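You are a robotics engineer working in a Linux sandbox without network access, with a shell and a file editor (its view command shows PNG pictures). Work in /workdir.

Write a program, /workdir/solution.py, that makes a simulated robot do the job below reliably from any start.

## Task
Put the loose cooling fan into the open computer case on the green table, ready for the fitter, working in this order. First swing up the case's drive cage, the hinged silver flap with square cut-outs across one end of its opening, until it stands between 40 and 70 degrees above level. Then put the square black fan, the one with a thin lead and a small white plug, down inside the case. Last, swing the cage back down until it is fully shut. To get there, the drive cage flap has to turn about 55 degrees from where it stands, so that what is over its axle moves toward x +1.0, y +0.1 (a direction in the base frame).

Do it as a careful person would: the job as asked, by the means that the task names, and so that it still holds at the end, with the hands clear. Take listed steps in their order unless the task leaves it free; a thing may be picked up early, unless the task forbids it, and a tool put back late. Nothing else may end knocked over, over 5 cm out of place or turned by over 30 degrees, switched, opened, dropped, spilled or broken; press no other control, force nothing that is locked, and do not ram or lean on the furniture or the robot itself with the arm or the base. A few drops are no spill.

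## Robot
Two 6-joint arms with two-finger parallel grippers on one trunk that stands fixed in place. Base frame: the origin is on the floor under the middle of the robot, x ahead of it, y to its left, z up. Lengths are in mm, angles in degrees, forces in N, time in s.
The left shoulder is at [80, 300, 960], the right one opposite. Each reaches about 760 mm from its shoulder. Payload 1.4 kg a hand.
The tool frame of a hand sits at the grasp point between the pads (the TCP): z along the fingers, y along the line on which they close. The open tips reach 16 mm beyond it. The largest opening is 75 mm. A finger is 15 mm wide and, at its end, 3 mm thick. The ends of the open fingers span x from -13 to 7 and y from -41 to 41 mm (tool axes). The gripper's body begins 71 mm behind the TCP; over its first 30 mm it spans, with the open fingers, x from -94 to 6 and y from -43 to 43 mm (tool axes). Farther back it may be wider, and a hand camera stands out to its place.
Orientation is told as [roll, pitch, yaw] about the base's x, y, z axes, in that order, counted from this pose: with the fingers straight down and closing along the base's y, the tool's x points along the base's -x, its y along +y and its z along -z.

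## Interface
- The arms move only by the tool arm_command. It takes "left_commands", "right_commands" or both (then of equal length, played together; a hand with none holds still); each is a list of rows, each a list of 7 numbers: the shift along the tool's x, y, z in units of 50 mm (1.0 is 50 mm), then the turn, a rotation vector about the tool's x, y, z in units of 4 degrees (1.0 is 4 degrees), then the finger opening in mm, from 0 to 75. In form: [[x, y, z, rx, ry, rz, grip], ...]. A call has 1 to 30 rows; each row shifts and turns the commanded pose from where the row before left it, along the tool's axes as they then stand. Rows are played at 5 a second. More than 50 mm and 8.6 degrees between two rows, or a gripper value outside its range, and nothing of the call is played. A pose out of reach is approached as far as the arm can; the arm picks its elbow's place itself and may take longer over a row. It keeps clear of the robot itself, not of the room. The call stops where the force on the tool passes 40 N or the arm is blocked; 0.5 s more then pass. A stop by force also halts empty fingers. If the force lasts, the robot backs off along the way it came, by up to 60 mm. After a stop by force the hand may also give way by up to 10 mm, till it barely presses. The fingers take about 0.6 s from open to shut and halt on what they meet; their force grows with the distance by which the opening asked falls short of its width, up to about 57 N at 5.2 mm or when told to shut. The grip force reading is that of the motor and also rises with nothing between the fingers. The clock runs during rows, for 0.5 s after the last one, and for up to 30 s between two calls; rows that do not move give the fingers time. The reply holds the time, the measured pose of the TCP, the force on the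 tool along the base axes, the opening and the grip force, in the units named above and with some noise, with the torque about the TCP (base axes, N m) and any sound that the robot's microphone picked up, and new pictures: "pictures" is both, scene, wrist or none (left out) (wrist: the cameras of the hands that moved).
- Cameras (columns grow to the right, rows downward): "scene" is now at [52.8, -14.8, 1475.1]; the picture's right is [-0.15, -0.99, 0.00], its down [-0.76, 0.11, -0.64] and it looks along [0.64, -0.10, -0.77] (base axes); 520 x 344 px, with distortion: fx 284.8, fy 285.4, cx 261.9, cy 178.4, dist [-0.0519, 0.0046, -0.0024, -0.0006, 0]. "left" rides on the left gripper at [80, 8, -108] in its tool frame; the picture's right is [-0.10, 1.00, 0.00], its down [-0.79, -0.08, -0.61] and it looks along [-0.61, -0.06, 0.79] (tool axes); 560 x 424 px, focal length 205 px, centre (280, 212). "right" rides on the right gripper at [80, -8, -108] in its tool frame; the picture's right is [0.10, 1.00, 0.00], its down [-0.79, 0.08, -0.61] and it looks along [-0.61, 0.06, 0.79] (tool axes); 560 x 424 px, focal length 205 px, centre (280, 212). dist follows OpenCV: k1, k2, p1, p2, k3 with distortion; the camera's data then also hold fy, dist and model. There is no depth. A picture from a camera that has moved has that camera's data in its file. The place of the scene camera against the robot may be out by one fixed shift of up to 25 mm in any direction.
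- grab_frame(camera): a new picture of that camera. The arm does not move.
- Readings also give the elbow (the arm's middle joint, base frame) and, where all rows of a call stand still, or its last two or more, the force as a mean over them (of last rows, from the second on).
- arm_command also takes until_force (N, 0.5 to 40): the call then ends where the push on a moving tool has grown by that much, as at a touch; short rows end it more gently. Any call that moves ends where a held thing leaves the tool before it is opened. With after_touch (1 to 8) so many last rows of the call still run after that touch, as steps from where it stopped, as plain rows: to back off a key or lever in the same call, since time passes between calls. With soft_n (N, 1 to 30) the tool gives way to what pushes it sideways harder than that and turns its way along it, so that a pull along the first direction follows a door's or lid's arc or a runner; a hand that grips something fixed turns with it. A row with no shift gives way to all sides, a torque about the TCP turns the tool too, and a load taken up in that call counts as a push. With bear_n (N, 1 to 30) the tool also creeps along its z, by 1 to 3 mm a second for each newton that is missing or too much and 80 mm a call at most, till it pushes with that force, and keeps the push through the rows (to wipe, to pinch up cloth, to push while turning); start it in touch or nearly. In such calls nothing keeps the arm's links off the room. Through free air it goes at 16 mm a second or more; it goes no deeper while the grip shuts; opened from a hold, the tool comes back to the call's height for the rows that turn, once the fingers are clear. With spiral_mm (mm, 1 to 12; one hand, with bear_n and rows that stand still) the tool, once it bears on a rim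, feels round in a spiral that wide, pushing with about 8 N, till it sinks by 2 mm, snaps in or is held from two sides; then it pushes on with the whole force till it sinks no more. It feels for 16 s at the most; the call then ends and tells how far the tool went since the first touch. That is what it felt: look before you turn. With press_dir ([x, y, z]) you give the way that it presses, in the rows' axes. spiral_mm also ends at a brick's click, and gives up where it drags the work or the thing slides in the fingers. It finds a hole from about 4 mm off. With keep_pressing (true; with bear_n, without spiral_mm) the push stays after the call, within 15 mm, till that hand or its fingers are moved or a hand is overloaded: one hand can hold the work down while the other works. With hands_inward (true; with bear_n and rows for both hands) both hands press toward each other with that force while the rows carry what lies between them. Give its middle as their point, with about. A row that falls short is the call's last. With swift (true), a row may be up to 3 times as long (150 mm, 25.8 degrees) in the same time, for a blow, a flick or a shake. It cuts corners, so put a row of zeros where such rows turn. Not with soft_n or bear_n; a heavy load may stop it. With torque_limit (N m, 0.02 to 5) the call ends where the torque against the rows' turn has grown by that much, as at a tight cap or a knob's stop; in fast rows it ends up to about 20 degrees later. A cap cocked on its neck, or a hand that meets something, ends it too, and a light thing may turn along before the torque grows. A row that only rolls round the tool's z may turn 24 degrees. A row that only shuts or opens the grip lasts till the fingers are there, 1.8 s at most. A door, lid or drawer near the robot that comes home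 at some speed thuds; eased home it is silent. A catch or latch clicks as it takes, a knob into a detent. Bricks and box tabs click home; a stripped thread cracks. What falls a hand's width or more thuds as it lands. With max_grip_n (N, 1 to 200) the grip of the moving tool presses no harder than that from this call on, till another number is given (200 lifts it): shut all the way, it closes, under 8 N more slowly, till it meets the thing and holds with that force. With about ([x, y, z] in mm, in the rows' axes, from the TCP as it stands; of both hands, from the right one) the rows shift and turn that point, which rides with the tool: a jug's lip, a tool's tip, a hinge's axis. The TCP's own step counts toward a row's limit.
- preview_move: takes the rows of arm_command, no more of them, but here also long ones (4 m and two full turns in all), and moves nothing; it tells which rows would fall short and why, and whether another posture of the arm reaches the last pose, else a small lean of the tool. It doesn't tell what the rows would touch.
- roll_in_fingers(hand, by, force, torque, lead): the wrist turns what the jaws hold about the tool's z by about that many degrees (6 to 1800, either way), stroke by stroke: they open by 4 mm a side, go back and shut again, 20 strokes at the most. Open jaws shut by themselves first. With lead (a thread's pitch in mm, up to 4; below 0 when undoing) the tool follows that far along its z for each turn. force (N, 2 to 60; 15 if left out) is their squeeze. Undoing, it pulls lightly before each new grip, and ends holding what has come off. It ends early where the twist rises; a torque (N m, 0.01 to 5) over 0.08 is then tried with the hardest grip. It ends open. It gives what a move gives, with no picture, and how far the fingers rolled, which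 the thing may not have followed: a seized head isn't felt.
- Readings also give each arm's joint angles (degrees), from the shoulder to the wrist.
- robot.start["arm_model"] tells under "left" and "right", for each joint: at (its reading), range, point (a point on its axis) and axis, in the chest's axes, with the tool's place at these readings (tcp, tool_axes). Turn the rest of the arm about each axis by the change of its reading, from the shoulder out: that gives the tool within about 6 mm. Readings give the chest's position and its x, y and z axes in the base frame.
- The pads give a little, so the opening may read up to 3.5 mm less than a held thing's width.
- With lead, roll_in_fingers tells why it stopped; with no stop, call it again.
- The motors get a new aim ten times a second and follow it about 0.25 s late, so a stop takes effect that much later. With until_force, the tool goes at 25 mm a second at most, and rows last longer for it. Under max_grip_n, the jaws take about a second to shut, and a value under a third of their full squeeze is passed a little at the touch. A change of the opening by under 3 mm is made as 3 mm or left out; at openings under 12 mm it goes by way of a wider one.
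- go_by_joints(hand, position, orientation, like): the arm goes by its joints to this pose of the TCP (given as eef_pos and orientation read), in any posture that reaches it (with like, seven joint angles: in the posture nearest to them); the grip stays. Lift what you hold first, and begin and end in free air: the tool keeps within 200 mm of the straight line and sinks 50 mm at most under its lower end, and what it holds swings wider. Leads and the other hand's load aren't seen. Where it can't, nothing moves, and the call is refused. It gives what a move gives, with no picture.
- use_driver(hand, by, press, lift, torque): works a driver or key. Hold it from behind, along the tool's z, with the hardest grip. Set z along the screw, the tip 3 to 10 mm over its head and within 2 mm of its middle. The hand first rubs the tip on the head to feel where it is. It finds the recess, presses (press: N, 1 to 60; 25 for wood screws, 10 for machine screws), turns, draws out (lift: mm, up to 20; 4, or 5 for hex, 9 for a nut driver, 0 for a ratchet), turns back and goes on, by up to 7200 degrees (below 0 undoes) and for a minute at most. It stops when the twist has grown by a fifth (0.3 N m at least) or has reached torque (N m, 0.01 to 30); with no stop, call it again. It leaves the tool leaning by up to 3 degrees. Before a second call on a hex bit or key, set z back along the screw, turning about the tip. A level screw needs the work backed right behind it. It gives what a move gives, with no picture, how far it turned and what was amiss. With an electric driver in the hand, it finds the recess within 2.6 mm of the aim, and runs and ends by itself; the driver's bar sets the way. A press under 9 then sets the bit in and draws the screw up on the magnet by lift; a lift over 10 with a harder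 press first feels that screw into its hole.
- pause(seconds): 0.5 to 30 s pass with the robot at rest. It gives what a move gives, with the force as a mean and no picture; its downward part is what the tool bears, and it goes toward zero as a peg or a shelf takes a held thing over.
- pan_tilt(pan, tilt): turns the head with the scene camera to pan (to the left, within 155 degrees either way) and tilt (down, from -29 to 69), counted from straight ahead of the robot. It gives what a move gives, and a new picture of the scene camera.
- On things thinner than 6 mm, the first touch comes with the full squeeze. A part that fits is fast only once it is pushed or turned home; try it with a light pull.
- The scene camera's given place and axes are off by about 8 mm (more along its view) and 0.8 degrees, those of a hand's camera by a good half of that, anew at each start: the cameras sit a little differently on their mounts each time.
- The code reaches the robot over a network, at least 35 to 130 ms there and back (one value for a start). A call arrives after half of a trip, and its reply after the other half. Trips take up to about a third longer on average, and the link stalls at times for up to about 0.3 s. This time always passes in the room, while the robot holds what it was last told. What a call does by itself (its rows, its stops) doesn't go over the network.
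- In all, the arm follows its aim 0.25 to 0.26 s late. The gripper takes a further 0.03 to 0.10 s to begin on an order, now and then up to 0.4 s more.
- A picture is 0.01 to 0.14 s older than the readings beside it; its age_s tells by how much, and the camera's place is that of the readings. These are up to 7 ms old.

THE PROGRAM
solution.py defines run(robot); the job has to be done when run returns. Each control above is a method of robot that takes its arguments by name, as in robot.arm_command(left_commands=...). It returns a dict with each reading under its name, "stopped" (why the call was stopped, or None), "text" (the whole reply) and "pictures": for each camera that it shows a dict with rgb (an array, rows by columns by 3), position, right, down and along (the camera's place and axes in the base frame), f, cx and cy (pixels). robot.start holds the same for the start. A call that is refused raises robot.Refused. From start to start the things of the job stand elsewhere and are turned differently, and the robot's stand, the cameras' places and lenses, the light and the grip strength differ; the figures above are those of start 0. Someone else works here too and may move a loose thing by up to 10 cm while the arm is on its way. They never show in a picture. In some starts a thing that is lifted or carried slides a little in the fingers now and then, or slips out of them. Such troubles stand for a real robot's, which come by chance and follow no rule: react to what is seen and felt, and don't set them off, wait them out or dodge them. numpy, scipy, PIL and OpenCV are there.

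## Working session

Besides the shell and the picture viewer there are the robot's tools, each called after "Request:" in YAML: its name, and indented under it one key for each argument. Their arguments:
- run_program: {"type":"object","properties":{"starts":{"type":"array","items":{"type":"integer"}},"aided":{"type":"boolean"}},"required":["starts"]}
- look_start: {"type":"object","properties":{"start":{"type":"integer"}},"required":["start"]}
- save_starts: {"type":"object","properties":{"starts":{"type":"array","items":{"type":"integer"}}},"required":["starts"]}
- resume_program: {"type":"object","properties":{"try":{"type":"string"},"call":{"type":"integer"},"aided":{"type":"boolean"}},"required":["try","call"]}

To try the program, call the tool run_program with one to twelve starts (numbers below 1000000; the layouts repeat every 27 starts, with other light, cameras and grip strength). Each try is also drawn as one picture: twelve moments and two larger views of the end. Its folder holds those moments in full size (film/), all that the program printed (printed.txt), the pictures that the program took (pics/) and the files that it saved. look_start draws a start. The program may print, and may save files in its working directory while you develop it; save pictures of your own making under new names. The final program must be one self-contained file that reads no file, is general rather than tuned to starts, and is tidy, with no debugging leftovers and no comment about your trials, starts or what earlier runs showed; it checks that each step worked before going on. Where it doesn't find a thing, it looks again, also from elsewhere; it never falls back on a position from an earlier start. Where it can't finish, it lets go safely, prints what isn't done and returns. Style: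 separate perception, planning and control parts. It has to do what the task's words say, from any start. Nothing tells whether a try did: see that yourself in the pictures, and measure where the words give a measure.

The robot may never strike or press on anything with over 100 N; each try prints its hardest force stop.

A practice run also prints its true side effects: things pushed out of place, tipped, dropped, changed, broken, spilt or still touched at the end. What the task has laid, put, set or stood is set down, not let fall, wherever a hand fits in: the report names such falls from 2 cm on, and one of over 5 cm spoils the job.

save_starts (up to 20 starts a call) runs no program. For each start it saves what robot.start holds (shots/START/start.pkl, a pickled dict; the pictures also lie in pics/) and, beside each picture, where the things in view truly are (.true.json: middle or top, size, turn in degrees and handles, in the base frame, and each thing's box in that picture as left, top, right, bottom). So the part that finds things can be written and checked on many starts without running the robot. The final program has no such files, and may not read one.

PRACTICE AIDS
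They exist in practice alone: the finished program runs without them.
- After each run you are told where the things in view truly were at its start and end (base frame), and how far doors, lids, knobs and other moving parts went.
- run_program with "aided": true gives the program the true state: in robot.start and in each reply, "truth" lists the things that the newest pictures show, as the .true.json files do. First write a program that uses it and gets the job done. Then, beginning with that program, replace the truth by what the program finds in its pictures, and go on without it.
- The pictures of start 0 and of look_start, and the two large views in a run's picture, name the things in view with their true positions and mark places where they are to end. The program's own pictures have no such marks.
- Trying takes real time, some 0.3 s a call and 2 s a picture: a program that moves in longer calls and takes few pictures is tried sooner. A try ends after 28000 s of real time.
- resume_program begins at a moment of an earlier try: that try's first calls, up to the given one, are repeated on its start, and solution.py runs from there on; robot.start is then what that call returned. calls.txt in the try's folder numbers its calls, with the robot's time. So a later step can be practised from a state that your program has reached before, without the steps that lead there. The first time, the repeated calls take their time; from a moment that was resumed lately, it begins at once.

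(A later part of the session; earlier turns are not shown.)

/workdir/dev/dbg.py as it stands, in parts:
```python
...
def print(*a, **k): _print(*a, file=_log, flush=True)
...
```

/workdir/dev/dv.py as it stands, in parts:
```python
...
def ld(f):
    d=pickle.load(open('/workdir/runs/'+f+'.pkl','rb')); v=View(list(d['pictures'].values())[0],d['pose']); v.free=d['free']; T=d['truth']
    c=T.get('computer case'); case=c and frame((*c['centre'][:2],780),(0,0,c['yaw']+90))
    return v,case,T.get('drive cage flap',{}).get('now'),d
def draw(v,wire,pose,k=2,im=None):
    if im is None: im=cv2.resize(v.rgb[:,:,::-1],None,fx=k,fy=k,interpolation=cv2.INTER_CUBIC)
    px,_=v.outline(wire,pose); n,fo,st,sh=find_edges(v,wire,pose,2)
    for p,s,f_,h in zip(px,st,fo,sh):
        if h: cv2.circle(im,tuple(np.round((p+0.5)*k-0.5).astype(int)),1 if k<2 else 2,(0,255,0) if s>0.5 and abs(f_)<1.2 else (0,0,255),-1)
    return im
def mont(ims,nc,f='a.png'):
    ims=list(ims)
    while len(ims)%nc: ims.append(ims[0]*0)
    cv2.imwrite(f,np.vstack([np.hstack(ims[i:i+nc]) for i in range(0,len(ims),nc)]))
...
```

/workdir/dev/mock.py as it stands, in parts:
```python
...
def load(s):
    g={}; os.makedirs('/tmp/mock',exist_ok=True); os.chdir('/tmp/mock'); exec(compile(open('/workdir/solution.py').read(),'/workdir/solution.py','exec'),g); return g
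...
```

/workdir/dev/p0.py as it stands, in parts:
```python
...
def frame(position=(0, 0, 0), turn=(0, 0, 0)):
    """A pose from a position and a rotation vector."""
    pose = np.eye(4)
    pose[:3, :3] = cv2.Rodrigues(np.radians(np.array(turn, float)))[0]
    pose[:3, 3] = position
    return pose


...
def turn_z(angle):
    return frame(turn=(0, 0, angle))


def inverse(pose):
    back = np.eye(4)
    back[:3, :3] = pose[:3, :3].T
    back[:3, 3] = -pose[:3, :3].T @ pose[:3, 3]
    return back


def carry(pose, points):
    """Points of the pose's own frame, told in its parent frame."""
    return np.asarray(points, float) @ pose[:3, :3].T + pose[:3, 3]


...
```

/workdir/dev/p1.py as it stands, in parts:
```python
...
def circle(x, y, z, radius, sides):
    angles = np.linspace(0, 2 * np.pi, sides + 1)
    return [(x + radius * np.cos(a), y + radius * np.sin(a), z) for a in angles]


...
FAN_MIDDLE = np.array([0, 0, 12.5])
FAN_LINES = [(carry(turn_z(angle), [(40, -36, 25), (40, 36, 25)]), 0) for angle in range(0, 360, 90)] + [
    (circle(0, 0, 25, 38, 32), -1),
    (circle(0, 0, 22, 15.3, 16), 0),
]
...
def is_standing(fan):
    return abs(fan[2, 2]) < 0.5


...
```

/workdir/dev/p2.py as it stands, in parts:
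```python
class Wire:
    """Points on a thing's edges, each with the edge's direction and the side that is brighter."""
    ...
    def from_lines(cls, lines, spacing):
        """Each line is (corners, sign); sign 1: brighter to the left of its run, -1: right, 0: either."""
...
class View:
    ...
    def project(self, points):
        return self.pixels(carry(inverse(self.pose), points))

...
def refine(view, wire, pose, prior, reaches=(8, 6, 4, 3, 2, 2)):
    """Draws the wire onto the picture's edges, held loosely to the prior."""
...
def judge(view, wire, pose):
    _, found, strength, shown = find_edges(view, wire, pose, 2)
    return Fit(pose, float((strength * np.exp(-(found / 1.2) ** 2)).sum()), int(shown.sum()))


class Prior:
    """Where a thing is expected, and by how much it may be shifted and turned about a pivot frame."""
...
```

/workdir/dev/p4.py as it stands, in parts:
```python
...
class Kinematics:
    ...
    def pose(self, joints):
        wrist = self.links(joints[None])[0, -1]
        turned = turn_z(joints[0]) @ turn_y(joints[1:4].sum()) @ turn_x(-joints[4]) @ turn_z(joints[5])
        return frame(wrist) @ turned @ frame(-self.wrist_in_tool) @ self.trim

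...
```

```bash
cd /workdir/dev; cat p6.py p7.py dbg.py x7.py
```

```text
# ----------------------------------------------------------------------------------------------
# Control
# ----------------------------------------------------------------------------------------------

class Hand:
    """Moves one hand by absolute poses and keeps its latest readings.

    pose is where the tool is, aim where it is told to be, and grasp its pose in the frame of a fan that it holds.
    """

    def __init__(self, robot, side):
        self.robot, self.side = robot, side
        self.arm = Kinematics(robot.start, side)
        self.read(robot.start)
        self.aim, self.grip, self.grasp = self.pose, 75.0, None
        self.stated_mount = inverse(self.pose) @ View.stated_pose(robot.start["pictures"][side])
        self.mount, self.mount_share = self.stated_mount, 0.55

    def read(self, reply):
        self.reply = reply
        roll, pitch, yaw = reply[self.side + "_orientation"]
        turned = turn_z(yaw) @ turn_y(pitch) @ turn_x(roll) @ FINGERS_DOWN
        self.pose = frame(reply[self.side + "_eef_pos"]) @ turned @ self.arm.trim
        self.opening = reply[self.side + "_gripper_width"]

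    def set_trim(self, trim):
        change = inverse(self.arm.trim) @ trim
        self.arm.trim, self.pose, self.aim = trim, self.pose @ change, self.aim @ change

    def align(self, seen, known):
        """Trims the readings so that a thing seen is turned as it is known to be; gives its pose then."""
        thing = inverse(self.pose) @ seen
        self.set_trim(self.arm.trim @ frame(turn=rotation_vector(inverse(self.pose) @ known @ inverse(thing))))
        return self.pose @ thing

    def play(self, rows, **options):
        """Plays rows in as many calls as needed; false if the robot stopped them or fell short."""
        for first in range(0, len(rows), 30):
            commands = {self.side + "_commands": [[float(x) for x in row] for row in rows[first:first + 30]]}
            self.read(self.robot.arm_command(**commands, **options))
            if DEBUG: note_reply(self)
            if self.reply["stopped"] or "out of reach" in self.reply["text"]:
                if DEBUG: print('STOPPED', self.side, self.reply["stopped"], self.reply[self.side + '_force'])
                self.aim = self.pose
                return False
        return True

    def move(self, way, stride=35, grip=None, **options):
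        """Leads the commanded pose through the poses of the way, stride mm a row at the most."""
        self.grip = self.grip if grip is None else grip
        rows = []
        for goal in way:
            start = self.aim
            distance, angle = gap(start, goal)
            count = int(max(distance / stride, angle / min(8, 0.4 * stride))) + 1
            for i in range(count):
                pose = blend(start, goal, (i + 1) / count)
                step = self.arm.trim @ inverse(self.aim) @ pose @ inverse(self.arm.trim)
                rows.append([*step[:3, 3] / 50, *rotation_vector(step) / 4, self.grip])
                self.aim = pose
        return self.play(rows, **options)

    def wait(self, rows=1, grip=None, **options):
        self.grip = self.grip if grip is None else grip
        return self.play([[0] * 6 + [self.grip]] * rows, **options)

    def follow(self, way, stride, leash=45, gains=(1, 1, 1, 1, 1, 1)):
        """Goes from pose to pose, making up for the tool's trailing; false if something holds it back.

        The gains tell how much of the trailing is made up for, along and about the tool's axes.
        """
        for goal in way:
            lag = inverse(self.pose) @ self.aim
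            lead = frame(lag[:3, 3] * gains[:3], rotation_vector(lag) * gains[3:])
            if not self.move([goal @ lead], stride) or gap(self.pose, self.aim)[0] > leash:
                return False
        return True

    def settle(self, goal, within=1.5, stride=15):
        """Corrects the command until the readings are at the goal; false if something holds it back."""
        for _ in range(4):
            if max(gap(self.pose, goal)) > within and not self.follow([goal], stride):
                return False
        return True

    def travel(self, goal, solids, grip=None):
        """Takes the empty hand through free air to the goal; false if it was stopped."""
        return self.move(way_across(self.arm, self.aim, goal, hand_balls(75), solids), grip=grip)

    def draw_back(self, back, up):
        """Stops pressing, then goes back along the fingers and upward."""
        self.move([self.pose, shifted(self.pose @ frame((0, 0, -back)), (0, 0, up))], 15)

    def look(self):
        """A view from the hand's camera with the hand and a held fan masked."""
        self.wait(pictures="wrist")
        view = View(self.reply["pictures"][self.side], self.pose @ self.mount)
        for hull in hand_hulls(self.opening):
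            view.cover(carry(self.pose, hull))
        if self.grasp is not None:
            view.cover(carry(self.pose @ inverse(self.grasp), box_corners(FAN_BOX)), 8)
        if DEBUG: note_view(self, view)
        return view

    def calibrate(self):
        """Finds how the camera sits on the hand from the fingers' outline, unless that is known well."""
        if self.mount_share < 0.85:
            self.wait(pictures="wrist")
            fit = fit_fingers(View(self.reply["pictures"][self.side], self.stated_mount), self.opening)
            if DEBUG: print('calib', self.side, round(fit.share, 2), fit.pose[:3, 3].round(1))
            if fit.share > self.mount_share:
                self.mount, self.mount_share = inverse(fit.pose) @ self.stated_mount, fit.share


class Unfinished(Exception):
    """A step of the job can't be done."""


PARKED = {"left": tool_pose((280, 470, 1050), 30, 20, 0), "right": tool_pose((350, -450, 1000), -25, 10, 0)}
SURVEY_POSES = [tool_pose((-110, -10, 270), -10, 45, 90), tool_pose((-120, 10, 300), -15, 50, 90)]
HEAD_POSES = [(0, 50), (-20, 47), (20, 47)]
ACROSS_EDGE = (0, 1, 1, 1, 0, 0)


class Job:
    """The steps of the job: the left hand works the flap, the right one moves the fan."""

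    def __init__(self, robot):
        self.robot = robot
        self.left, self.right = Hand(robot, "left"), Hand(robot, "right")
        self.case, self.angle, self.floor, self.table = None, 0, None, None
        self.trail = []

    @property
    def solids(self):
        case = [] if self.case is None else case_solids(self.case, self.angle)
        return case + [table_solid(frame((0, 0, TABLE_HEIGHT)))]

    def park(self, hand):
        hand.set_trim(np.eye(4))
        hand.travel(PARKED[hand.side], self.solids, grip=75)

    def clear_view(self):
        """Raises both hands straight up, out of whatever they are in, and takes them aside."""
        for hand in (self.left, self.right):
            hand.move([shifted(hand.pose, (0, 0, 115))], 20)
            hand.calibrate()
            self.park(hand)
            hand.calibrate()

    # Finding things

    def overviews(self):
        """Views of the scene camera that show the case, with its pose in them, from one head pose after another."""
        for pan, tilt in HEAD_POSES:
            reply = self.robot.pan_tilt(pan=pan, tilt=tilt)
            view = View(reply["pictures"]["scene"])
            fit = spot_case(view, self.angle)
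            if DEBUG: note_scene(reply, view); print('scene', len(_views), round(fit.share, 2), ps(fit.pose))
            if fit.share > GOOD_FIT:
                yield view, upright(fit.pose)

    def find_case(self):
        for _, self.case in self.overviews():
            return
        raise Unfinished("the computer case is not to be seen")

    def sight_case(self, hand, angle, shift):
        """Corrects the case's place and the hand's trim by a look; gives the view, or None if it tells nothing."""
        view = hand.look()
        fit = fit_case(view, self.case, angle, shift)
        if DEBUG: print('  case fit', len(_views), round(fit.share, 2), fit.shown)
        if fit.share < GOOD_FIT or fit.shown < 70:
            return None
        self.case = hand.align(fit.pose, self.case)
        view.pose = hand.pose @ hand.mount
        if DEBUG: print('     trim', rotation_vector(hand.arm.trim).round(1), ps(self.case))
        return view

    def survey(self):
        """Takes the case's place, the flap's angle and a picture of the case's floor with the left hand's camera."""
        for pose in SURVEY_POSES * 2:
            self.left.set_trim(np.eye(4))
            self.left.travel(self.case @ pose, self.solids, grip=0)
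            view = self.sight_case(self.left, None, 18)
            if view:
                angle, share = measure_flap(view, self.case)
                if DEBUG: print('flap', angle, round(share, 2), 'true', flap_now(self.left))
                if share > 0.55:
                    self.angle, self.floor = angle, floor_picture(view, self.case)
                    return
            self.park(self.left)
            self.find_case()
        raise Unfinished("the drive cage can't be made out")

    def find_fan(self):
        """The fan's pose on the table, spotted from above and then looked at closely; None if it isn't there."""
        hand = self.right
        for overview, case in self.overviews():
            overview.cover(carry(case, box_corners(CASE_BOX)), 1)
            self.table = TableMap(overview, case[2, 3] + FAN_MIDDLE[2])
            for spot, aside in itertools.product(self.table.dark_spots(), (0, -90)):
                pose, cost = plan_peek(hand.arm, shifted(spot, (0, aside, 0)), self.solids)
                if cost < UNFIT and hand.travel(pose, self.solids):
                    view = hand.look()
                    view.cover(carry(self.case, box_corners(CASE_BOX)), 1)
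                    fan = confirm_fan(view, spot)
                    if DEBUG: print('  ', fan_truth(hand))
                    if fan is not None:
                        return fan
            self.park(hand)
        return None

    # Working the flap

    def drive(self, stroke, style, goal, leash, stride):
        """Leads the left hand along the flap's arc, a few degrees at a time, to the goal or till it is held."""
        hand, holds = self.left, 0
        sense = np.sign(goal - stroke.angle_at(self.case, hand.pose))
        for _ in range(45):
            angle = stroke.angle_at(self.case, hand.pose)
            if DEBUG: print('   drive', round(angle, 1), ps(inverse(hand.pose) @ hand.aim))
            if sense * (goal - angle) < 2 or holds > 2:
                return
            ahead = stroke.poses(self.case, style, angle + np.clip(goal - angle, -5, 5))
            if not hand.follow(ahead, stride, leash, ACROSS_EDGE):
                holds += 1 if hand.reply["stopped"] else 3

    def lift_flap(self):
        """Slips a finger under the flap's edge and swings it up."""
        hand, entry = self.left, self.angle - 17
        style = LIFTING.plan(hand.arm, self.case, (entry, self.angle, 30, OPEN_ANGLE + 5))

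        def before_edge(distance):
            return LIFTING.poses(self.case, style, entry)[0] @ frame((0, 0, -distance))

        hand.travel(before_edge(60), self.solids, grip=LIFTING.opening)
        if not self.sight_case(hand, self.angle, 6):
            return
        if hand.follow([before_edge(d) for d in (45, 45, 32, 22, 12, 0)], 8, 35, ACROSS_EDGE):
            self.drive(LIFTING, style, OPEN_ANGLE, leash=75, stride=6)
            self.angle = max(self.angle, LIFTING.angle_at(self.case, hand.pose))
        hand.draw_back(60, 0)

    def lower_flap(self, goal):
        """Draws the flap down to about the goal; to shut it, it is eased home and pressed."""
        hand = self.left
        style = LOWERING.plan(hand.arm, self.case, np.linspace(goal, self.angle + 8, 4))
        over = shifted(LOWERING.poses(self.case, style, self.angle)[0], (0, 0, 30))
        hand.travel(over @ frame((0, 0, -65)), self.solids, grip=LOWERING.opening)
        if hand.follow([over @ frame((0, 0, -d)) for d in (55, 25, 0)], 12, 45, ACROSS_EDGE):
            if self.angle > 15:
                self.drive(LOWERING, style, max(goal + 6, 15), leash=75, stride=6)
            if goal == 0:
                self.drive(LOWERING, style, -20, leash=32, stride=0.5)
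        hand.draw_back(25, 40)

    def set_flap(self, goal, tolerance):
        """Turns the flap until it is seen to stand at the goal."""
        self.survey()
        for _ in range(5):
            if abs(self.angle - goal) > tolerance:
                if self.angle < goal:
                    self.lift_flap()
                else:
                    self.lower_flap(goal)
                self.survey()
        self.park(self.left)
        if abs(self.angle - goal) > tolerance:
            raise Unfinished(f"the drive cage stands at {self.angle:.0f} degrees instead of {goal}")

    # Moving the fan

    def sight_fan(self, fan, shift, turn):
        """The fan's pose by a look near where it is expected; None if it isn't there."""
        fit = fit_fan(self.right.look(), fan, shift, turn)
        if DEBUG: print('  fan fit', len(_views), round(fit.share, 2), fit.shown, ps(fit.pose), ps(inverse(fan) @ fit.pose), fan_truth(self.right))
        return fit.pose if fit.share > 0.55 and fit.shown > 60 else None

    def pinch_fan(self, fan, tool):
        """Closes in on the lying fan by sight and pinches its wall; false if it has gone or isn't held."""
        hand = self.right
        hand.travel(shifted(fan @ tool, (0, 0, 50)), self.solids, grip=40)
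        for height, shift in ((40, 8), (20, 4)):
            hand.settle(shifted(fan @ tool, (0, 0, height)))
            fan = self.sight_fan(fan, shift, 2.5)
            if fan is None:
                return False
        hand.wait(3, grip=PINCH_OPENING)
        hand.follow([shifted(fan @ tool, (0, 0, height)) for height in (15, 11, 8, 5)], 10)
        hand.follow([shifted(fan @ tool, (0, 0, -12))], 3)
        hand.wait(5, grip=0)
        if DEBUG: print('pinched', hand.opening, (hand.pose - fan @ tool)[:3, 3].round(1), (hand.aim - hand.pose)[:3, 3].round(1))
        return hand.opening > 0.5

    def stand_fan_up(self, fan, grasp):
        """Rolls the lying fan up on edge just over the table and lets it go; its pose if it stands, else None."""
        hand = self.right
        plan = plan_standing(hand.arm, upright(fan), grasp, self.solids, self.table.room_around(fan))
        if plan is None:
            raise Unfinished("the fan lies where the hand can't take it")
        wall, tool, steps = plan
        held = self.pinch_fan(fan @ turn_z(wall), tool)
        if held:
            tool = inverse(upright(fan) @ turn_z(wall)) @ hand.pose
            held = hand.move([shifted(step @ tool, (0, 0, 5)) for step in steps], 14)
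            if DEBUG: print('   roll', hand.reply['clock'], (hand.pose - steps[-1] @ tool)[:3, 3].round(1), hand.opening, fan_truth(hand))
        for depth in np.linspace(8, HOVER + 8, 4):
            held = held and hand.opening > 0.5 and hand.follow([shifted(steps[-1] @ tool, (0, 0, -depth))], 6)
            if DEBUG: print('   roll', hand.reply['clock'], (hand.pose - steps[-1] @ tool)[:3, 3].round(1), hand.opening, fan_truth(hand))
        hand.wait(4, grip=PINCH_OPENING)
        fan = hand.pose @ inverse(tool)
        hand.follow([shifted(hand.pose, fan[:3, 2] * out + (0, 0, up)) for out, up in ((12, 0), (30, 0), (50, 60))], 12)
        return fan if held and is_standing(fan) else None

    def holds_fan(self):
        return self.right.grasp is not None and self.right.opening > 15

    def take_fan(self, fan, grasp):
        """Looks at the standing fan from the side and clasps it; false if it has gone or isn't held."""
        hand = self.right
        if fan[:2, 0] @ (fan[:3, 3] - hand.arm.root)[:2] < 0:
            grasp = TURNED_OVER @ grasp
        pose, face = plan_side_look(hand.arm, fan, grasp, self.solids)
        hand.travel(pose, self.solids + [(fan, FAN_BOX)], grip=75)
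        seen = self.sight_fan(face, 12, 5)
        if seen is None:
            return False
        goal = seen @ inverse(face) @ fan @ grasp
        way = [goal @ frame((0, 0, -back)) for back in (55, 50, 25, 0)]
        if strain(hand.arm, np.array(way), hand_balls(75), self.solids).max() >= UNFIT:
            raise Unfinished("the fan stands where the hand can't take it")
        if not (hand.follow(way, 15) and hand.settle(goal, within=3)):
            return False
        hand.wait(3, grip=CLASP_OPENING)
        hand.wait(5, grip=0)
        if DEBUG: print('clasped', hand.opening, ps(inverse(goal) @ hand.pose)); hand.look()
        self.trail = [hand.pose]
        return hand.opening > 15

    def carry_fan(self, way, stride, leash=45):
        """Follows the way as long as the fan is held and nothing holds the hand back."""
        for pose in way:
            free = self.right.follow([pose], stride, leash)
            if DEBUG: note_carry(self, pose, free)
            if not (free and self.holds_fan()):
                return False
            self.trail.append(pose)
        return True

    def bring_fan(self):
        """Lifts the fan till its lead hangs clear of the rim and takes it over the case; false if it fails."""
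        hand = self.right
        up, cost = way_off_table(hand.arm, self.case, self.angle, hand.pose, hand.grasp)
        if DEBUG: print('way up', round(cost))
        if cost >= 3 * UNFIT:
            return False
        if not self.carry_fan(up[1:-1:2] + up[-1:], 10):
            return False
        down, cost = way_in(hand.arm, self.case, self.angle, hand.grasp, CARRY_HEIGHT)
        if DEBUG: print('way in', round(cost))
        across = way_across(hand.arm, hand.pose, down[0], loaded_balls(hand.grasp), self.solids)
        return cost < 3 * UNFIT and self.carry_fan(across[2:-1:3] + across[-1:], 12) and hand.wait(10)

    def lower_fan(self):
        """Lowers the fan, by sight while it is over the rim, till it touches down; false if it doesn't get there."""
        hand, sighted, way = self.right, False, []
        for height in range(CARRY_HEIGHT, RIM_HEIGHT + 60, -60):
            if not self.carry_fan(way[1:4], 8):
                return False
            sighted = bool(self.sight_case(hand, self.angle, 12)) or sighted
            way, cost = way_in(hand.arm, self.case, self.angle, hand.grasp, height)
            if DEBUG: print('way in', height, round(cost), held_truth(self), 'to', fan_middle(self.case, way[-1], hand.grasp).round())
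            if cost >= 3 * UNFIT:
                return False
        if sighted:
            self.carry_fan(way[:1] + halved(way + [shifted(way[-1], (0, 0, -20))]), 5, leash=40)
        if DEBUG: hand.look(); print('down', held_truth(self))
        return fan_middle(self.case, hand.pose, hand.grasp)[2] < 100

    def let_go(self, arrived):
        """Sets a held fan down, back on the table unless it has arrived, and takes the hand away."""
        hand = self.right
        while self.trail and self.holds_fan() and not arrived:
            hand.follow([self.trail.pop()], 10)
        hand.move([hand.pose], 5)
        hand.wait(5, grip=CLASP_OPENING)
        hand.grasp = None
        while self.trail and in_case(self.case, hand.pose):
            if self.trail[-1][2, 3] > hand.pose[2, 3]:
                hand.follow(self.trail[-1:], 10)
            self.trail.pop()
        self.trail = []
        hand.draw_back(40, 30)
        if DEBUG: hand.look(); print('out', fan_truth(hand))
        self.park(hand)

    # The steps

    def open_cage(self):
        self.clear_view()
        self.find_case()
        self.set_flap(OPEN_ANGLE, tolerance=10)

    def put_fan_in(self):
        """Fetches the fan, again if it is lost, until it is seen in the case."""
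        hand, empty = self.right, self.floor
        grasp = plan_clasp(hand.arm, self.case, self.angle)
        if grasp is None:
            raise Unfinished("the hand can't reach into the case")
        for _ in range(12):
            found = fan = self.find_fan()
            if found is not None:
                if not is_standing(fan):
                    fan = self.stand_fan_up(fan, grasp)
                if fan is None or not self.take_fan(fan, grasp):
                    self.let_go(arrived=False)
                    continue
                hand.grasp = grasp
                self.let_go(arrived=self.bring_fan() and self.lower_fan())
            self.set_flap(OPEN_ANGLE, tolerance=12)
            if fan_has_come(empty, self.floor):
                return
            if found is None:
                raise Unfinished("the fan is to be seen neither on the table nor in the case")
        raise Unfinished("the fan did not get into the case")

    def shut_cage(self):
        self.set_flap(0, tolerance=1)

    def give_up(self):
        """Sets down what is held and takes both hands out of the way."""
        self.left.aim, self.right.aim = self.left.pose, self.right.pose
        self.let_go(arrived=False)
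        self.left.draw_back(40, 30)
        self.park(self.left)


def run(robot):
    job = Job(robot)
    steps = [("swing the drive cage up", job.open_cage),
             ("put the fan into the case", job.put_fan_in),
             ("shut the drive cage", job.shut_cage)]
    for number, (_, step) in enumerate(steps):
        try:
            step()
        except (Unfinished, robot.Refused) as problem:
            print(f"Not done: {'; '.join(name for name, _ in steps[number:])}. Reason: {problem}.")
            job.give_up()
            return


import pickle
np.set_printoptions(suppress=True, linewidth=200)
def tr(rep): return {t['name']: t for t in rep.get('truth', [])}
def keep(name, x): pickle.dump(x, open(name + '.pkl', 'wb'))
def st(h, tag='', goal=None):
    T = tr(h.reply); g = h.aim if goal is None else goal
    f = T.get('case fan', {})
    print(tag, h.reply['clock'], 'p', h.pose[:3, 3].round(1), 'err', (h.pose[:3, 3] - g[:3, 3]).round(1), rotation_vector(h.pose @ inverse(g)).round(1), 'F', h.reply[h.side + '_force'], 'w', h.opening, h.reply[h.side + '_grip_force'],
          '| fan', f.get('centre'), f.get('yaw'), f.get('tilt'), 'rotor', T.get('fan rotor', {}).get('now'), 'flap', T.get('drive cage flap', {}).get('now'), h.reply['stopped'] or '')
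def true_fan(T): f = T['case fan']; return frame((*f['centre'][:2], f['foot_top_z'][1] - 25), (0, 0, f['yaw']))
def true_case(T): f = T['computer case']; return frame((*f['centre'][:2], 780), (0, 0, f['yaw'] + 90))
def go(h, goal, **k):
    assert h.arm.slack(h.arm.joints(goal[None]))[0] > 0, h.arm.joints(goal[None])
    return h.move(h.arm.sweep(h.aim, goal), **k)
DEBUG = True
_log = open("log.txt", "w"); _print = print
def print(*a, **k): _print(*a, file=_log, flush=True)
_views = []
def note_view(h, view):
    _views.append(1); keep('v%02d' % len(_views), dict(pictures={h.side: h.reply['pictures'][h.side]}, pose=view.pose, free=view.free, tool=h.pose, truth=tr(h.reply), opening=h.opening))
def note_scene(reply, view):
    _views.append(1); keep('v%02d' % len(_views), dict(pictures={'scene': reply['pictures']['scene']}, pose=view.pose, free=view.free, truth=tr(reply)))
def ps(P): return f"{P[:3, 3].round(1)}{rotation_vector(P).round(1)}"
def flap_now(h): return tr(h.reply).get('drive cage flap', {}).get('now')
_j = open('joints.txt', 'w')
def note_reply(h):
    a, p = h.arm.joints(np.array([h.aim, h.pose])); _print(int(h.side == 'right'), h.reply['clock'], int(bool(h.reply['stopped'])), h.opening, *a.round(3), *p.round(3), *h.reply[h.side + '_force'], file=_j, flush=True)
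    t = h.reply['text']
    for w in ('thud', 'click', 'sound', 'short', 'reach'):
        for line in t.split('\n'):
            if w in line.lower(): print('  TEXT', h.reply['clock'], line[:160])
def fan_truth(h):
    T = tr(h.reply); f = T.get('case fan'); p = T.get('fan plug')
    return (f"true {f['centre']} y{f['yaw']} t{f['tilt']}" if f else '') + (f" plug {p['centre']}" if p else '')
_case = []
def held_truth(job):
    h = job.right; grasp = h.grasp; T = tr(h.reply); f = T.get('case fan'); p = T.get('fan plug'); F = inverse(job.case) @ h.pose @ inverse(grasp)
    if 'computer case' in T: _case[:] = [true_case(T)]
    s = f"fan {carry(F, FAN_MIDDLE).round()} t{np.degrees(np.arccos(F[2, 2])):.0f}"
    if f and _case: s += f" true {carry(inverse(_case[0]), f['centre']).round()} t{f['tilt']}"
    if p and _case: s += f" plug {carry(inverse(_case[0]), p['centre']).round()}"
    return s
def note_carry(job, pose, free):
    h = job.right; m = fan_middle(job.case, h.pose, h.grasp)
    print('   carry', h.reply['clock'], m.round(), 'err', (h.pose - pose)[:3, 3].round(), 'lag', round(gap(h.pose, h.aim)[0]), 'w', h.opening, '' if free else 'HELD')


def run(robot):
    job = Job(robot); job.clear_view(); job.find_case(); h = job.right
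    grasp = plan_clasp(h.arm, job.case, 55)
    for _ in range(4):
        fan = job.find_fan()
        if fan is None: return
        if not is_standing(fan): fan = job.stand_fan_up(fan, grasp)
        if DEBUG: print('stood', fan is not None, fan_truth(h))
        if fan is not None and job.take_fan(fan, grasp): break
        job.let_go(False)
    else: return
    p = h.pose
    for k in range(3):
        h.move([shifted(p, (0, 0, z)) for z in (100, 60, 100, 60)], 45); h.wait(10); h.look(); print('X', h.opening, ps(h.pose), fan_truth(h))
    h.follow([shifted(p, (0, 0, z)) for z in (30, 10, 0, -5)], 10); h.wait(5, grip=45); h.draw_back(50, 20); h.look(); print('X', fan_truth(h))
    job.park(h); fan = job.find_fan()
    if fan is not None: print('X again', job.take_fan(fan, grasp))
```

```bash
cd /workdir; ls -d */ | head; ls tries 2>/dev/null | tail -5; find . -name log.txt -newer dev/x6.py | head
```

```text
dev/
pics/
runs/
shots/
start0/
./runs/029_start59/log.txt
./runs/029_start55/log.txt
./runs/028_start9/log.txt
./runs/030_start55/log.txt
./runs/030_start59/log.txt
```

```bash
cd /workdir/runs; for r in 030_start55 030_start59; do echo $r; grep "clasp\|standing\|pinched\|roll\|STOP\|stood\|^X" $r/log.txt | cut -c1-200; done; ls 030_start55
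```

```text
030_start55
clasp (0, 38) 18
standing 16 180 180 35 90 [ 20. -40. -15.]
pinched 1.4 [ 4.3  4.5 -0.1] [ -7.1  -5.4 -18.6]
   roll 58.6 [0.7 2.  6. ] 1.1 true [566.0, -246.0, 843.0] y-66.0 t88 plug [569.0, -304.0, 784.0]
   roll 59.8 [-2.3  0.8 -9.9] 1.1 true [562.0, -247.0, 827.0] y-81.0 t88 plug [569.0, -304.0, 783.0]
   roll 60.6 [  0.4  -0.4 -14.4] 1.1 true [566.0, -248.0, 823.0] y-66.0 t88 plug [568.0, -304.0, 783.0]
   roll 61.6 [  1.7  -0.7 -16.1] 1.1 true [567.0, -248.0, 822.0] y-74.0 t88 plug [568.0, -304.0, 782.0]
   roll 62.8 [  1.6  -0.5 -17.4] 1.1 true [567.0, -248.0, 821.0] y-77.0 t88 plug [568.0, -304.0, 782.0]
stood True true [569.0, -247.0, 821.0] y-94.0 t85 plug [568.0, -304.0, 782.0]
clasped 24.5 [-4.1  0.1 -0.2][ 0.2 -0.7  0.3]
X 24.5 [ 573.1 -246.4  927.2][  2.5 140.1  -5.7] true [567.0, -251.0, 881.0] y-99.0 t85
X 24.5 [ 571.6 -245.5  925.6][  2.3 140.3  -5.7] true [565.0, -251.0, 879.0] y-101.0 t85
X 24.5 [ 572.3 -245.9  927.7][  2.4 139.8  -5.6] true [566.0, -251.0, 881.0] y-96.0 t85
X true [574.0, -254.0, 822.0] y176.0 t90 plug [525.0, -258.0, 782.0]
clasped 24.5 [-3.4  0.4  0.2][ 0.2 -0.4  0.3]
X again True
030_start59
clasp (0, 26) 16
standing 21 90 180 45 90 [-40.   0.   0.]
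pinched 1.2 [7.3 3.6 1.2] [ -8.8  -5.2 -20.8]
   roll 59.8 [0.8 2.8 7.7] 1.2 true [626.0, -275.0, 844.0] y-46.0 t88 plug [565.0, -306.0, 787.0]
   roll 60.9 [ -1.7   1.4 -11.5] 1.2 true [623.0, -276.0, 826.0] y-55.0 t89 plug [564.0, -304.0, 786.0]
   roll 61.7 [  0.4  -2.  -13.4] 1.2 true [626.0, -279.0, 823.0] y-51.0 t88 plug [564.0, -304.0, 786.0]
   roll 62.7 [  1.4  -1.9 -15.8] 1.2 true [627.0, -279.0, 821.0] y-51.0 t88 plug [565.0, -304.0, 786.0]
   roll 64.0 [  2.9  -0.5 -17.4] 1.2 true [628.0, -280.0, 820.0] y-87.0 t89 plug [565.0, -304.0, 786.0]
stood True true [628.0, -280.0, 820.0] y-87.0 t90 plug [565.0, -304.0, 786.0]
clasped 0.0 [-3.  -0.3  1.6][ 0.1 -0.4  0. ]
standing 25 270 0 35 90 [ -20. -100.   30.]
pinched 1.2 [8.1 2.6 2.1] [-10.7  -3.9 -21.8]
   roll 135.0 [0.4 0.9 4.4] 1.2 true [610.0, -325.0, 835.0] y33.0 t90 plug [580.0, -337.0, 784.0]
   roll 136.2 [-1.3  0.5 -7.1] 1.2 true [608.0, -325.0, 824.0] y23.0 t89 plug [580.0, -336.0, 782.0]
   roll 137.2 [ 1.3  0.4 -8.6] 1.2 true [610.0, -325.0, 823.0] y16.0 t88 plug [580.0, -336.0, 782.0]
   roll 138.4 [ 1.6 -0.1 -9.2] 1.2 true [610.0, -325.0, 823.0] y10.0 t88 plug [580.0, -336.0, 782.0]
   roll 139.7 [  1.8  -0.1 -10.7] 1.2 true [610.0, -325.0, 823.0] y2.0 t87 plug [580.0, -335.0, 782.0]
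stood True true [641.0, -368.0, 792.0] y-51.0 t0 plug [585.0, -345.0, 784.0]
standing 16 90 180 35 90 [-60.  40. -15.]
pinched 1.4 [12.   1.2  1.7] [-14.3  -2.2 -23.5]
   roll 268.8 [0.8 2.2 6.8] 1.4 true [582.0, -328.0, 839.0] y-99.0 t86 plug [568.0, -314.0, 787.0]
   roll 270.0 [-1.2 -0.1 -4.1] 1.4 true [581.0, -330.0, 829.0] y-112.0 t87 plug [565.0, -311.0, 784.0]
   roll 271.0 [ 2.2 -1.7 -6.6] 1.4 true [583.0, -331.0, 827.0] y-157.0 t87 plug [565.0, -311.0, 784.0]
   roll 272.2 [  3.8  -5.1 -10.4] 1.4 true [584.0, -333.0, 826.0] y148.0 t91 plug [565.0, -311.0, 784.0]
STOPPED right stopped in row 3 (right hand): the held thing left the tool; the commanded pose is now the measured one [-0.4, -1.0, 2.1]
   roll 273.0 [ -2.4  -2.1 -36.6] 0.0 true [583.0, -334.0, 825.0] y112.0 t97 plug [564.0, -309.0, 784.0]
stood False true [604.0, -366.0, 792.0] y-139.0 t0 plug [571.0, -306.0, 787.0]
standing 13 0 180 35 90 [0. 0. 0.]
pinched 1.2 [ 3.3 -5.2  1.4] [ -4.6   3.2 -20.9]
   roll 330.5 [0.9 2.2 8.1] 1.2 true [605.0, -368.0, 843.0] y140.0 t90 plug [561.0, -315.0, 787.0]
   roll 331.6 [-0.4 -0.6 -9.6] 1.2 true [604.0, -370.0, 825.0] y52.0 t90 plug [560.0, -316.0, 787.0]
   roll 332.4 [  0.1  -0.4 -14.5] 1.2 true [604.0, -371.0, 820.0] y-3.0 t90 plug [560.0, -316.0, 787.0]
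   roll 333.4 [  0.6  -0.5 -15.5] 1.2 true [605.0, -371.0, 820.0] y-56.0 t90 plug [560.0, -317.0, 787.0]
   roll 334.7 [  0.6  -0.9 -16.2] 1.2 true [605.0, -371.0, 820.0] y109.0 t90 plug [560.0, -317.0, 787.0]
stood True true [605.0, -371.0, 820.0] y-97.0 t90 plug [560.0, -317.0, 787.0]
clasped 24.0 [-2.4  1.8 -0.7][ 0.  -0.2  0. ]
STOPPED right None [-4.1, 0.0, -0.2]
X 24.0 [ 611. -369.  942.][ 10.5 153.3  -3.4] true [603.0, -370.0, 909.0] y-33.0 t88
STOPPED right None [-6.3, 1.0, -0.1]
X 24.0 [ 616.6 -369.5  943.8][ 10.4 151.9  -3.3] true [610.0, -371.0, 911.0] y-25.0 t88
STOPPED right None [-2.5, -0.2, 0.8]
X 24.0 [ 613.  -368.4  942.8][ 10.4 152.9  -3.4] true [605.0, -370.0, 910.0] y-30.0 t88 plug [549.0, -376.0, 790.0]
X true [612.0, -372.0, 820.0] y-96.0 t90 plug [547.0, -380.0, 788.0]
clasped 0.0 [-2.9  0.   0.7][-0.1 -0.3  0.1]
X again False
calls.txt
film
film.png
joints.txt
log.txt
pics
printed.txt
solution.py
v01.pkl
v02.pkl
v03.pkl
v04.pkl
v05.pkl
v06.pkl
v07.pkl
v08.pkl
v09.pkl
v10.pkl
v11.pkl
v12.pkl
v13.pkl
v14.pkl
v15.pkl
v16.pkl
v17.pkl
```

```bash
cd /workdir/dev; cat e27.py; cat dv.py | head -30; cd ../runs; grep -n "fan fit" 030_start55/log.txt | grep true | cut -c1-220;  grep -n "fan fit" 030_start59/log.txt | grep true | cut -c1-220
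```

```text
from dv import *
import sys
ims=[]
for a in sys.argv[1:]:
    v,case,fl,d=ld(a); im=cv2.resize(v.rgb[:,:,::-1].copy(),(560,424)); im=(255*(im/255.)**0.7).astype(np.uint8)
    cv2.putText(im,a,(5,20),0,0.6,(0,255,255),2); ims.append(im)
mont(ims,3)
from lib import *
DEBUG=False
load_parts(['p0.py','p1.py','p2.py','p3.py','p4.py','p5.py'],globals())
np.set_printoptions(suppress=True,precision=1,linewidth=200)
def ld(f):
    d=pickle.load(open('/workdir/runs/'+f+'.pkl','rb')); v=View(list(d['pictures'].values())[0],d['pose']); v.free=d['free']; T=d['truth']
    c=T.get('computer case'); case=c and frame((*c['centre'][:2],780),(0,0,c['yaw']+90))
    return v,case,T.get('drive cage flap',{}).get('now'),d
def draw(v,wire,pose,k=2,im=None):
    if im is None: im=cv2.resize(v.rgb[:,:,::-1],None,fx=k,fy=k,interpolation=cv2.INTER_CUBIC)
    px,_=v.outline(wire,pose); n,fo,st,sh=find_edges(v,wire,pose,2)
    for p,s,f_,h in zip(px,st,fo,sh):
        if h: cv2.circle(im,tuple(np.round((p+0.5)*k-0.5).astype(int)),1 if k<2 else 2,(0,255,0) if s>0.5 and abs(f_)<1.2 else (0,0,255),-1)
    return im
def mont(ims,nc,f='a.png'):
    ims=list(ims)
    while len(ims)%nc: ims.append(ims[0]*0)
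    cv2.imwrite(f,np.vstack([np.hstack(ims[i:i+nc]) for i in range(0,len(ims),nc)]))
def ps(P): return f"{P[:3, 3].round(1)}{rotation_vector(P).round(1)}"
16:  fan fit 4 0.81 192 [ 535.2 -216.6  784.1][   1.5    0.2 -109.3] [ 6.9 -5.   1.4][-1.   0.4  0.8] true [535.0, -217.0, 792.0] y-17.0 t0
17:  fan fit 5 0.8 184 [ 535.1 -217.5  783.4][   1.3    0.1 -109.3] [ 0.9  0.1 -0.7][-0.1 -0.2  0. ] true [535.0, -217.0, 792.0] y-17.0 t0 plug [570.0, -303.0, 783.0]
25:  fan fit 6 0.58 171 [ 573.3 -236.1  833.8][  -5.2 -122.8  130.4] [-7.2 -6.3 -3.5][ 3.3 -1.1 -0.1] true [569.0, -247.0, 821.0] y-94.0 t85 plug [568.0, -304.0, 782.0]
68:  fan fit 16 0.69 159 [ 583.2 -241.9  831.9][  -4.2 -127.2  123.8] [-0.2 -7.   4.2][-0.1 -0.4 -0.3] true [574.0, -254.0, 822.0] y176.0 t90 plug [525.0, -258.0, 782.0]
17:  fan fit 4 0.63 192 [ 667.5 -271.7  780.3][   0.5   -1.2 -134.7] [-0.8 -3.   1. ][0.2 1.4 0.8] true [664.0, -275.0, 792.0] y-43.0 t0
18:  fan fit 5 0.65 192 [ 667.3 -272.3  780.4][   0.4   -1.  -134.7] [0.6 0.2 0. ][-0.2 -0.   0. ] true [664.0, -275.0, 792.0] y-43.0 t0 plug [570.0, -303.0, 782.0]
26:  fan fit 6 0.63 181 [ 634.6 -265.2  816.5][  -2.2  125.1 -126.5] [-2.6 -2.7  2.4][ 0.7 -0.4 -0.8] true [628.0, -280.0, 820.0] y-87.0 t90 plug [565.0, -304.0, 786.0]
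39:  fan fit 11 0.66 192 [ 631.5 -228.9  780.5][-0.5 -0.8  1.1] [-1.2 -1.7  4.6][0.2 0.4 0.6] true [626.0, -229.0, 792.0] y-87.0 t0 plug [571.0, -301.0, 784.0]
40:  fan fit 12 0.66 182 [ 630.7 -227.7  779.9][ 0.  -0.6  1.7] [-0.8  1.2 -0.6][0.5 0.2 0.6] true [626.0, -229.0, 792.0] y-87.0 t0 plug [571.0, -301.0, 784.0]
48:  fan fit 13 0.32 192 [ 626.8 -368.7  802.6][-94.8 -35.   29.8] [-11.6  -5.1 -30.3][-9.9 -3.3 -1.6] true [641.0, -368.0, 792.0] y-51.0 t0 plug [585.0, -345.0, 784.0]
84:  fan fit 19 0.64 192 [ 644.4 -365.3  780. ][   0.3   -1.8 -141.9] [-0.9 -3.6  1.1][0.6 0.8 1.2] true [641.0, -368.0, 792.0] y-51.0 t0 plug [585.0, -345.0, 784.0]
85:  fan fit 20 0.64 190 [ 643.5 -366.8  779.8][   0.1   -1.8 -142.1] [ 1.7  0.6 -0.3][-0.  -0.1 -0.2] true [641.0, -368.0, 792.0] y-51.0 t0 plug [585.0, -345.0, 784.0]
105:  fan fit 24 0.7 192 [ 607.7 -366.3  780.4][ -1.3   0.1 130.6] [ 0.3 -1.   1.6][-1.7  0.5  0.6] true [604.0, -366.0, 792.0] y-139.0 t0 plug [572.0, -301.0, 784.0]
106:  fan fit 25 0.69 186 [ 607.3 -368.   780.9][ -1.2  -0.3 130.5] [-1.   1.4  0.5][-0.3 -0.2 -0.1] true [604.0, -366.0, 792.0] y-139.0 t0 plug [572.0, -301.0, 784.0]
114:  fan fit 26 0.59 178 [ 613.5 -358.1  817.6][  -9.1 -122.7  124.1] [-3.3  6.5  1.9][ 0.3  1.1 -1. ] true [605.0, -371.0, 820.0] y-97.0 t90 plug [560.0, -317.0, 787.0]
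168:  fan fit 36 0.57 184 [ 620.7 -361.1  816.1][  -8.2 -122.8  124.5] [1.1 0.1 1.5][1.  1.5 0.1] true [612.0, -372.0, 820.0] y-96.0 t90 plug [547.0, -380.0, 788.0]
```

```bash
cd /workdir/dev; cat > e28.py <<'E'
from dv import *
import sys
ims=[]
W=Wire.from_lines(FAN_LINES,3)
for a,p,r in [('030_start55/v06',(573.3,-236.1,833.8),(-5.2,-122.8,130.4)),('030_start55/v16',(583.2,-241.9,831.9),(-4.2,-127.2,123.8)),('030_start59/v06',(634.6,-265.2,816.5),(-2.2,125.1,-126.5)),('030_start59/v26',(613.5,-358.1,817.6),(-9.1,-122.7,124.1)),('030_start59/v36',(620.7,-361.1,816.1),(-8.2,-122.8,124.5)),('030_start59/v05',(667.3,-272.3,780.4),(0.4,-1,-134.7))]:
    v,case,fl,d=ld(a); P=frame(p,r); v.rgb=(255*(v.rgb/255.)**0.6).astype(np.uint8)
    im=draw(v,W,P,k=3); c=(v.project(carry(P,[FAN_MIDDLE]))[0]*3).astype(int)
    im=cv2.copyMakeBorder(im,300,300,300,300,0)[c[1]+50:c[1]+550,c[0]+50:c[0]+550]; ims.append(im)
mont(ims,3)
E
python3 e28.py
```

```text
(no output)
```

View /workdir/dev/a.png

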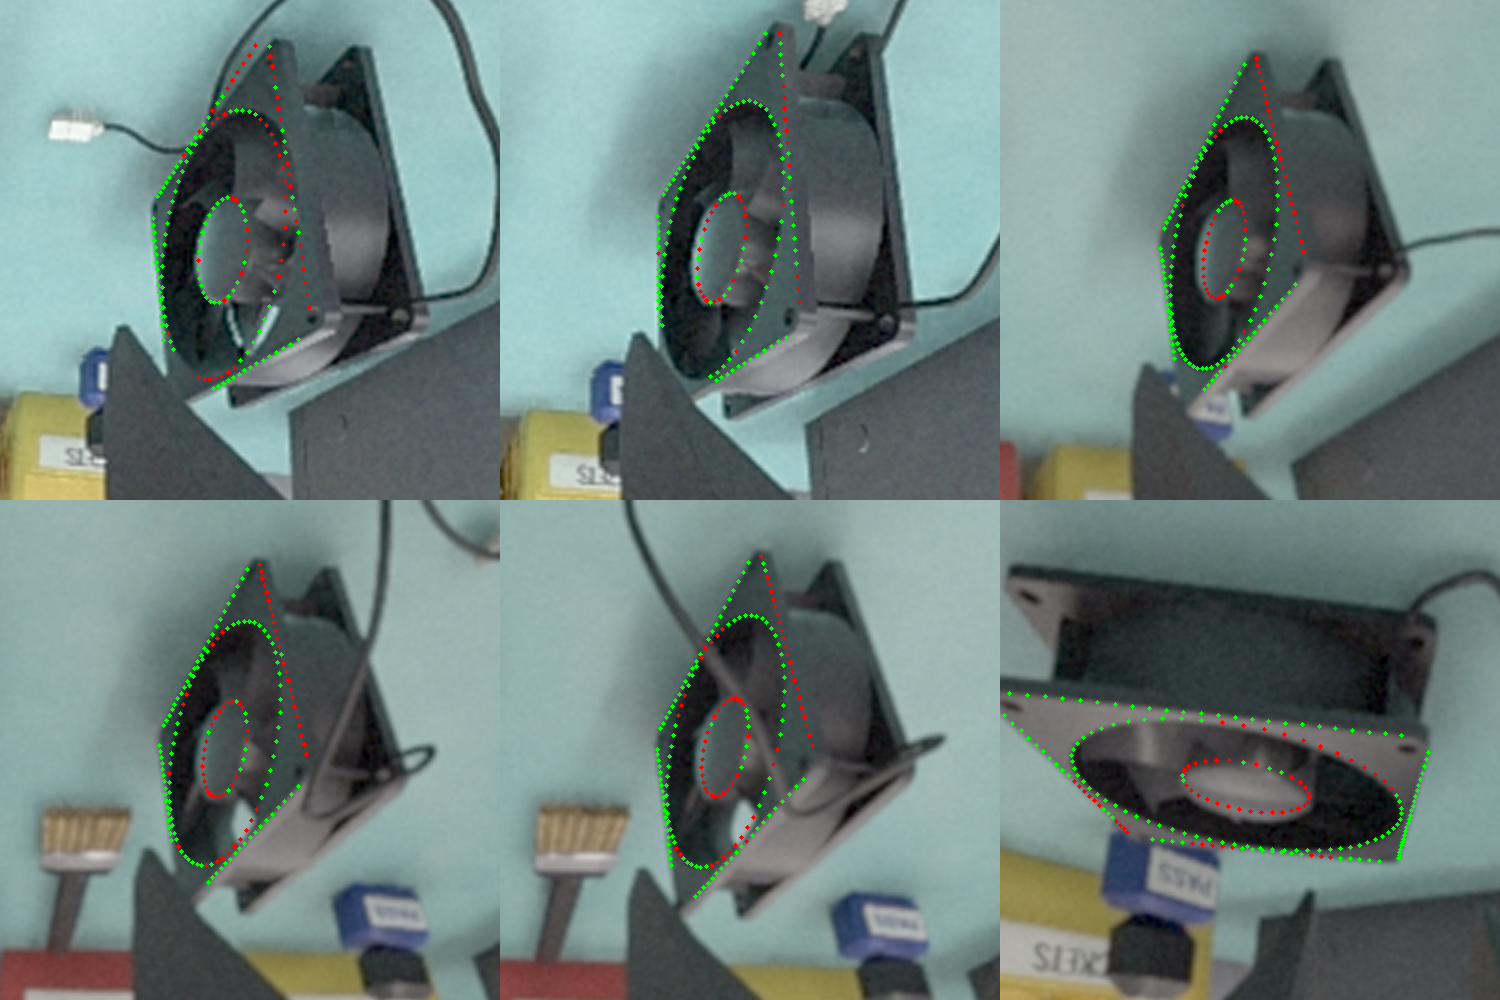

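```bash
cd /workdir/dev; cat > e29.py <<'E'
from dv import *
import glob,re
# views with logged good fan fits
items=[]
for lg in sorted(glob.glob('../runs/0[12]*/log.txt')+glob.glob('../runs/030*/log.txt')):
    r=lg.split('/')[2]
    for line in open(lg):
        m=re.match(r'\s*fan fit (\d+) ([\d.]+) (\d+) \[([^\]]*)\]\[([^\]]*)\]',line)
        if m and float(m[2])>0.55 and int(m[3])>100:
            try: v,case,fl,d=ld(f'{r}/v{int(m[1]):02d}')
            except Exception as e: continue
            P=frame(np.array(m[4].split(),float),np.array(m[5].split(),float))
            T=d['truth'].get('case fan')
            if T and np.linalg.norm(carry(P,FAN_MIDDLE)-T['centre'])<35: items.append((r,int(m[1]),v,P))
print(len(items))
base=FAN_LINES[:-1]
rows=[]
for r,n,v,P in items[::2]:
    W=Wire.from_lines(base,3); P=refine(v,W,P,Prior(P,P,3,2),(3,2,2)).pose
    rows.append([[judge(v,Wire.from_lines([(circle(0,0,z,rad,16),0)],3),P).share for z in (20,21,22,23,24,25,26)] for rad in (14.5,15.3,16,16.8)])
print(np.mean(rows,0).round(2)*100)
pickle.dump([(r,n,P) for r,n,v,P in items],open('fanviews.pkl','wb'))
E
python3 e29.py
```

```text
114
[[27. 35. 45. 50. 54. 48. 37.]
 [27. 34. 51. 71. 72. 53. 38.]
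 [34. 40. 51. 66. 64. 48. 37.]
 [37. 42. 43. 43. 43. 39. 35.]]
```

```bash
cd /workdir/dev; cat > e30.py <<'E'
from dv import *
items=pickle.load(open('fanviews.pkl','rb'))
old=FAN_LINES
new=FAN_LINES[:-1]+[(circle(0,0,23.5,15.6,16),0)]
def wire(lines,eye,feet):
    f=[(carry(turn_z(a),[(40,-36,0),(40,36,0)]),feet) for a in range(0,360,90) if carry(turn_z(-a),eye)[0]>60] if feet is not None else []
    return Wire.from_lines(lines+f,3)
res=[]
for r,n,P in items:
    v,*_=ld(f'{r}/v{n:02d}'); eye=carry(inverse(P),v.pose[:3,3])
    row=[]
    for lines,feet in ((old,None),(new,None),(new,0),(new,1),(new,-1)):
        row.append(refine(v,wire(lines,eye,feet),P,Prior(P,P,3,2),(4,3,2,2)).share)
    res.append(row+[is_standing(P)])
    if is_standing(P): print(r,n,np.round(100*np.array(row)))
res=np.array(res); L=res[res[:,-1]==0][:,:-1]*100
print(L.mean(0),np.percentile(L,[0,5,20],axis=0))
E
python3 e30.py
```

```text
029_start59 7 [65. 67. 59. 55. 59.]
030_start55 6 [58. 65. 71. 52. 71.]
030_start55 15 [69. 73. 76. 59. 75.]
030_start55 16 [70. 78. 76. 61. 75.]
030_start59 6 [63. 68. 66. 54. 66.]
030_start59 26 [59. 64. 63. 50. 63.]
030_start59 35 [65. 70. 63. 58. 63.]
030_start59 36 [57. 63. 64. 50. 64.]
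[75.7 79.9 81.6 69.4 81.6] [[55.6 57.2 53.4 52.  52.7]
 [62.7 68.5 71.5 56.5 71.5]
 [68.2 73.4 75.3 62.6 75.2]]
```

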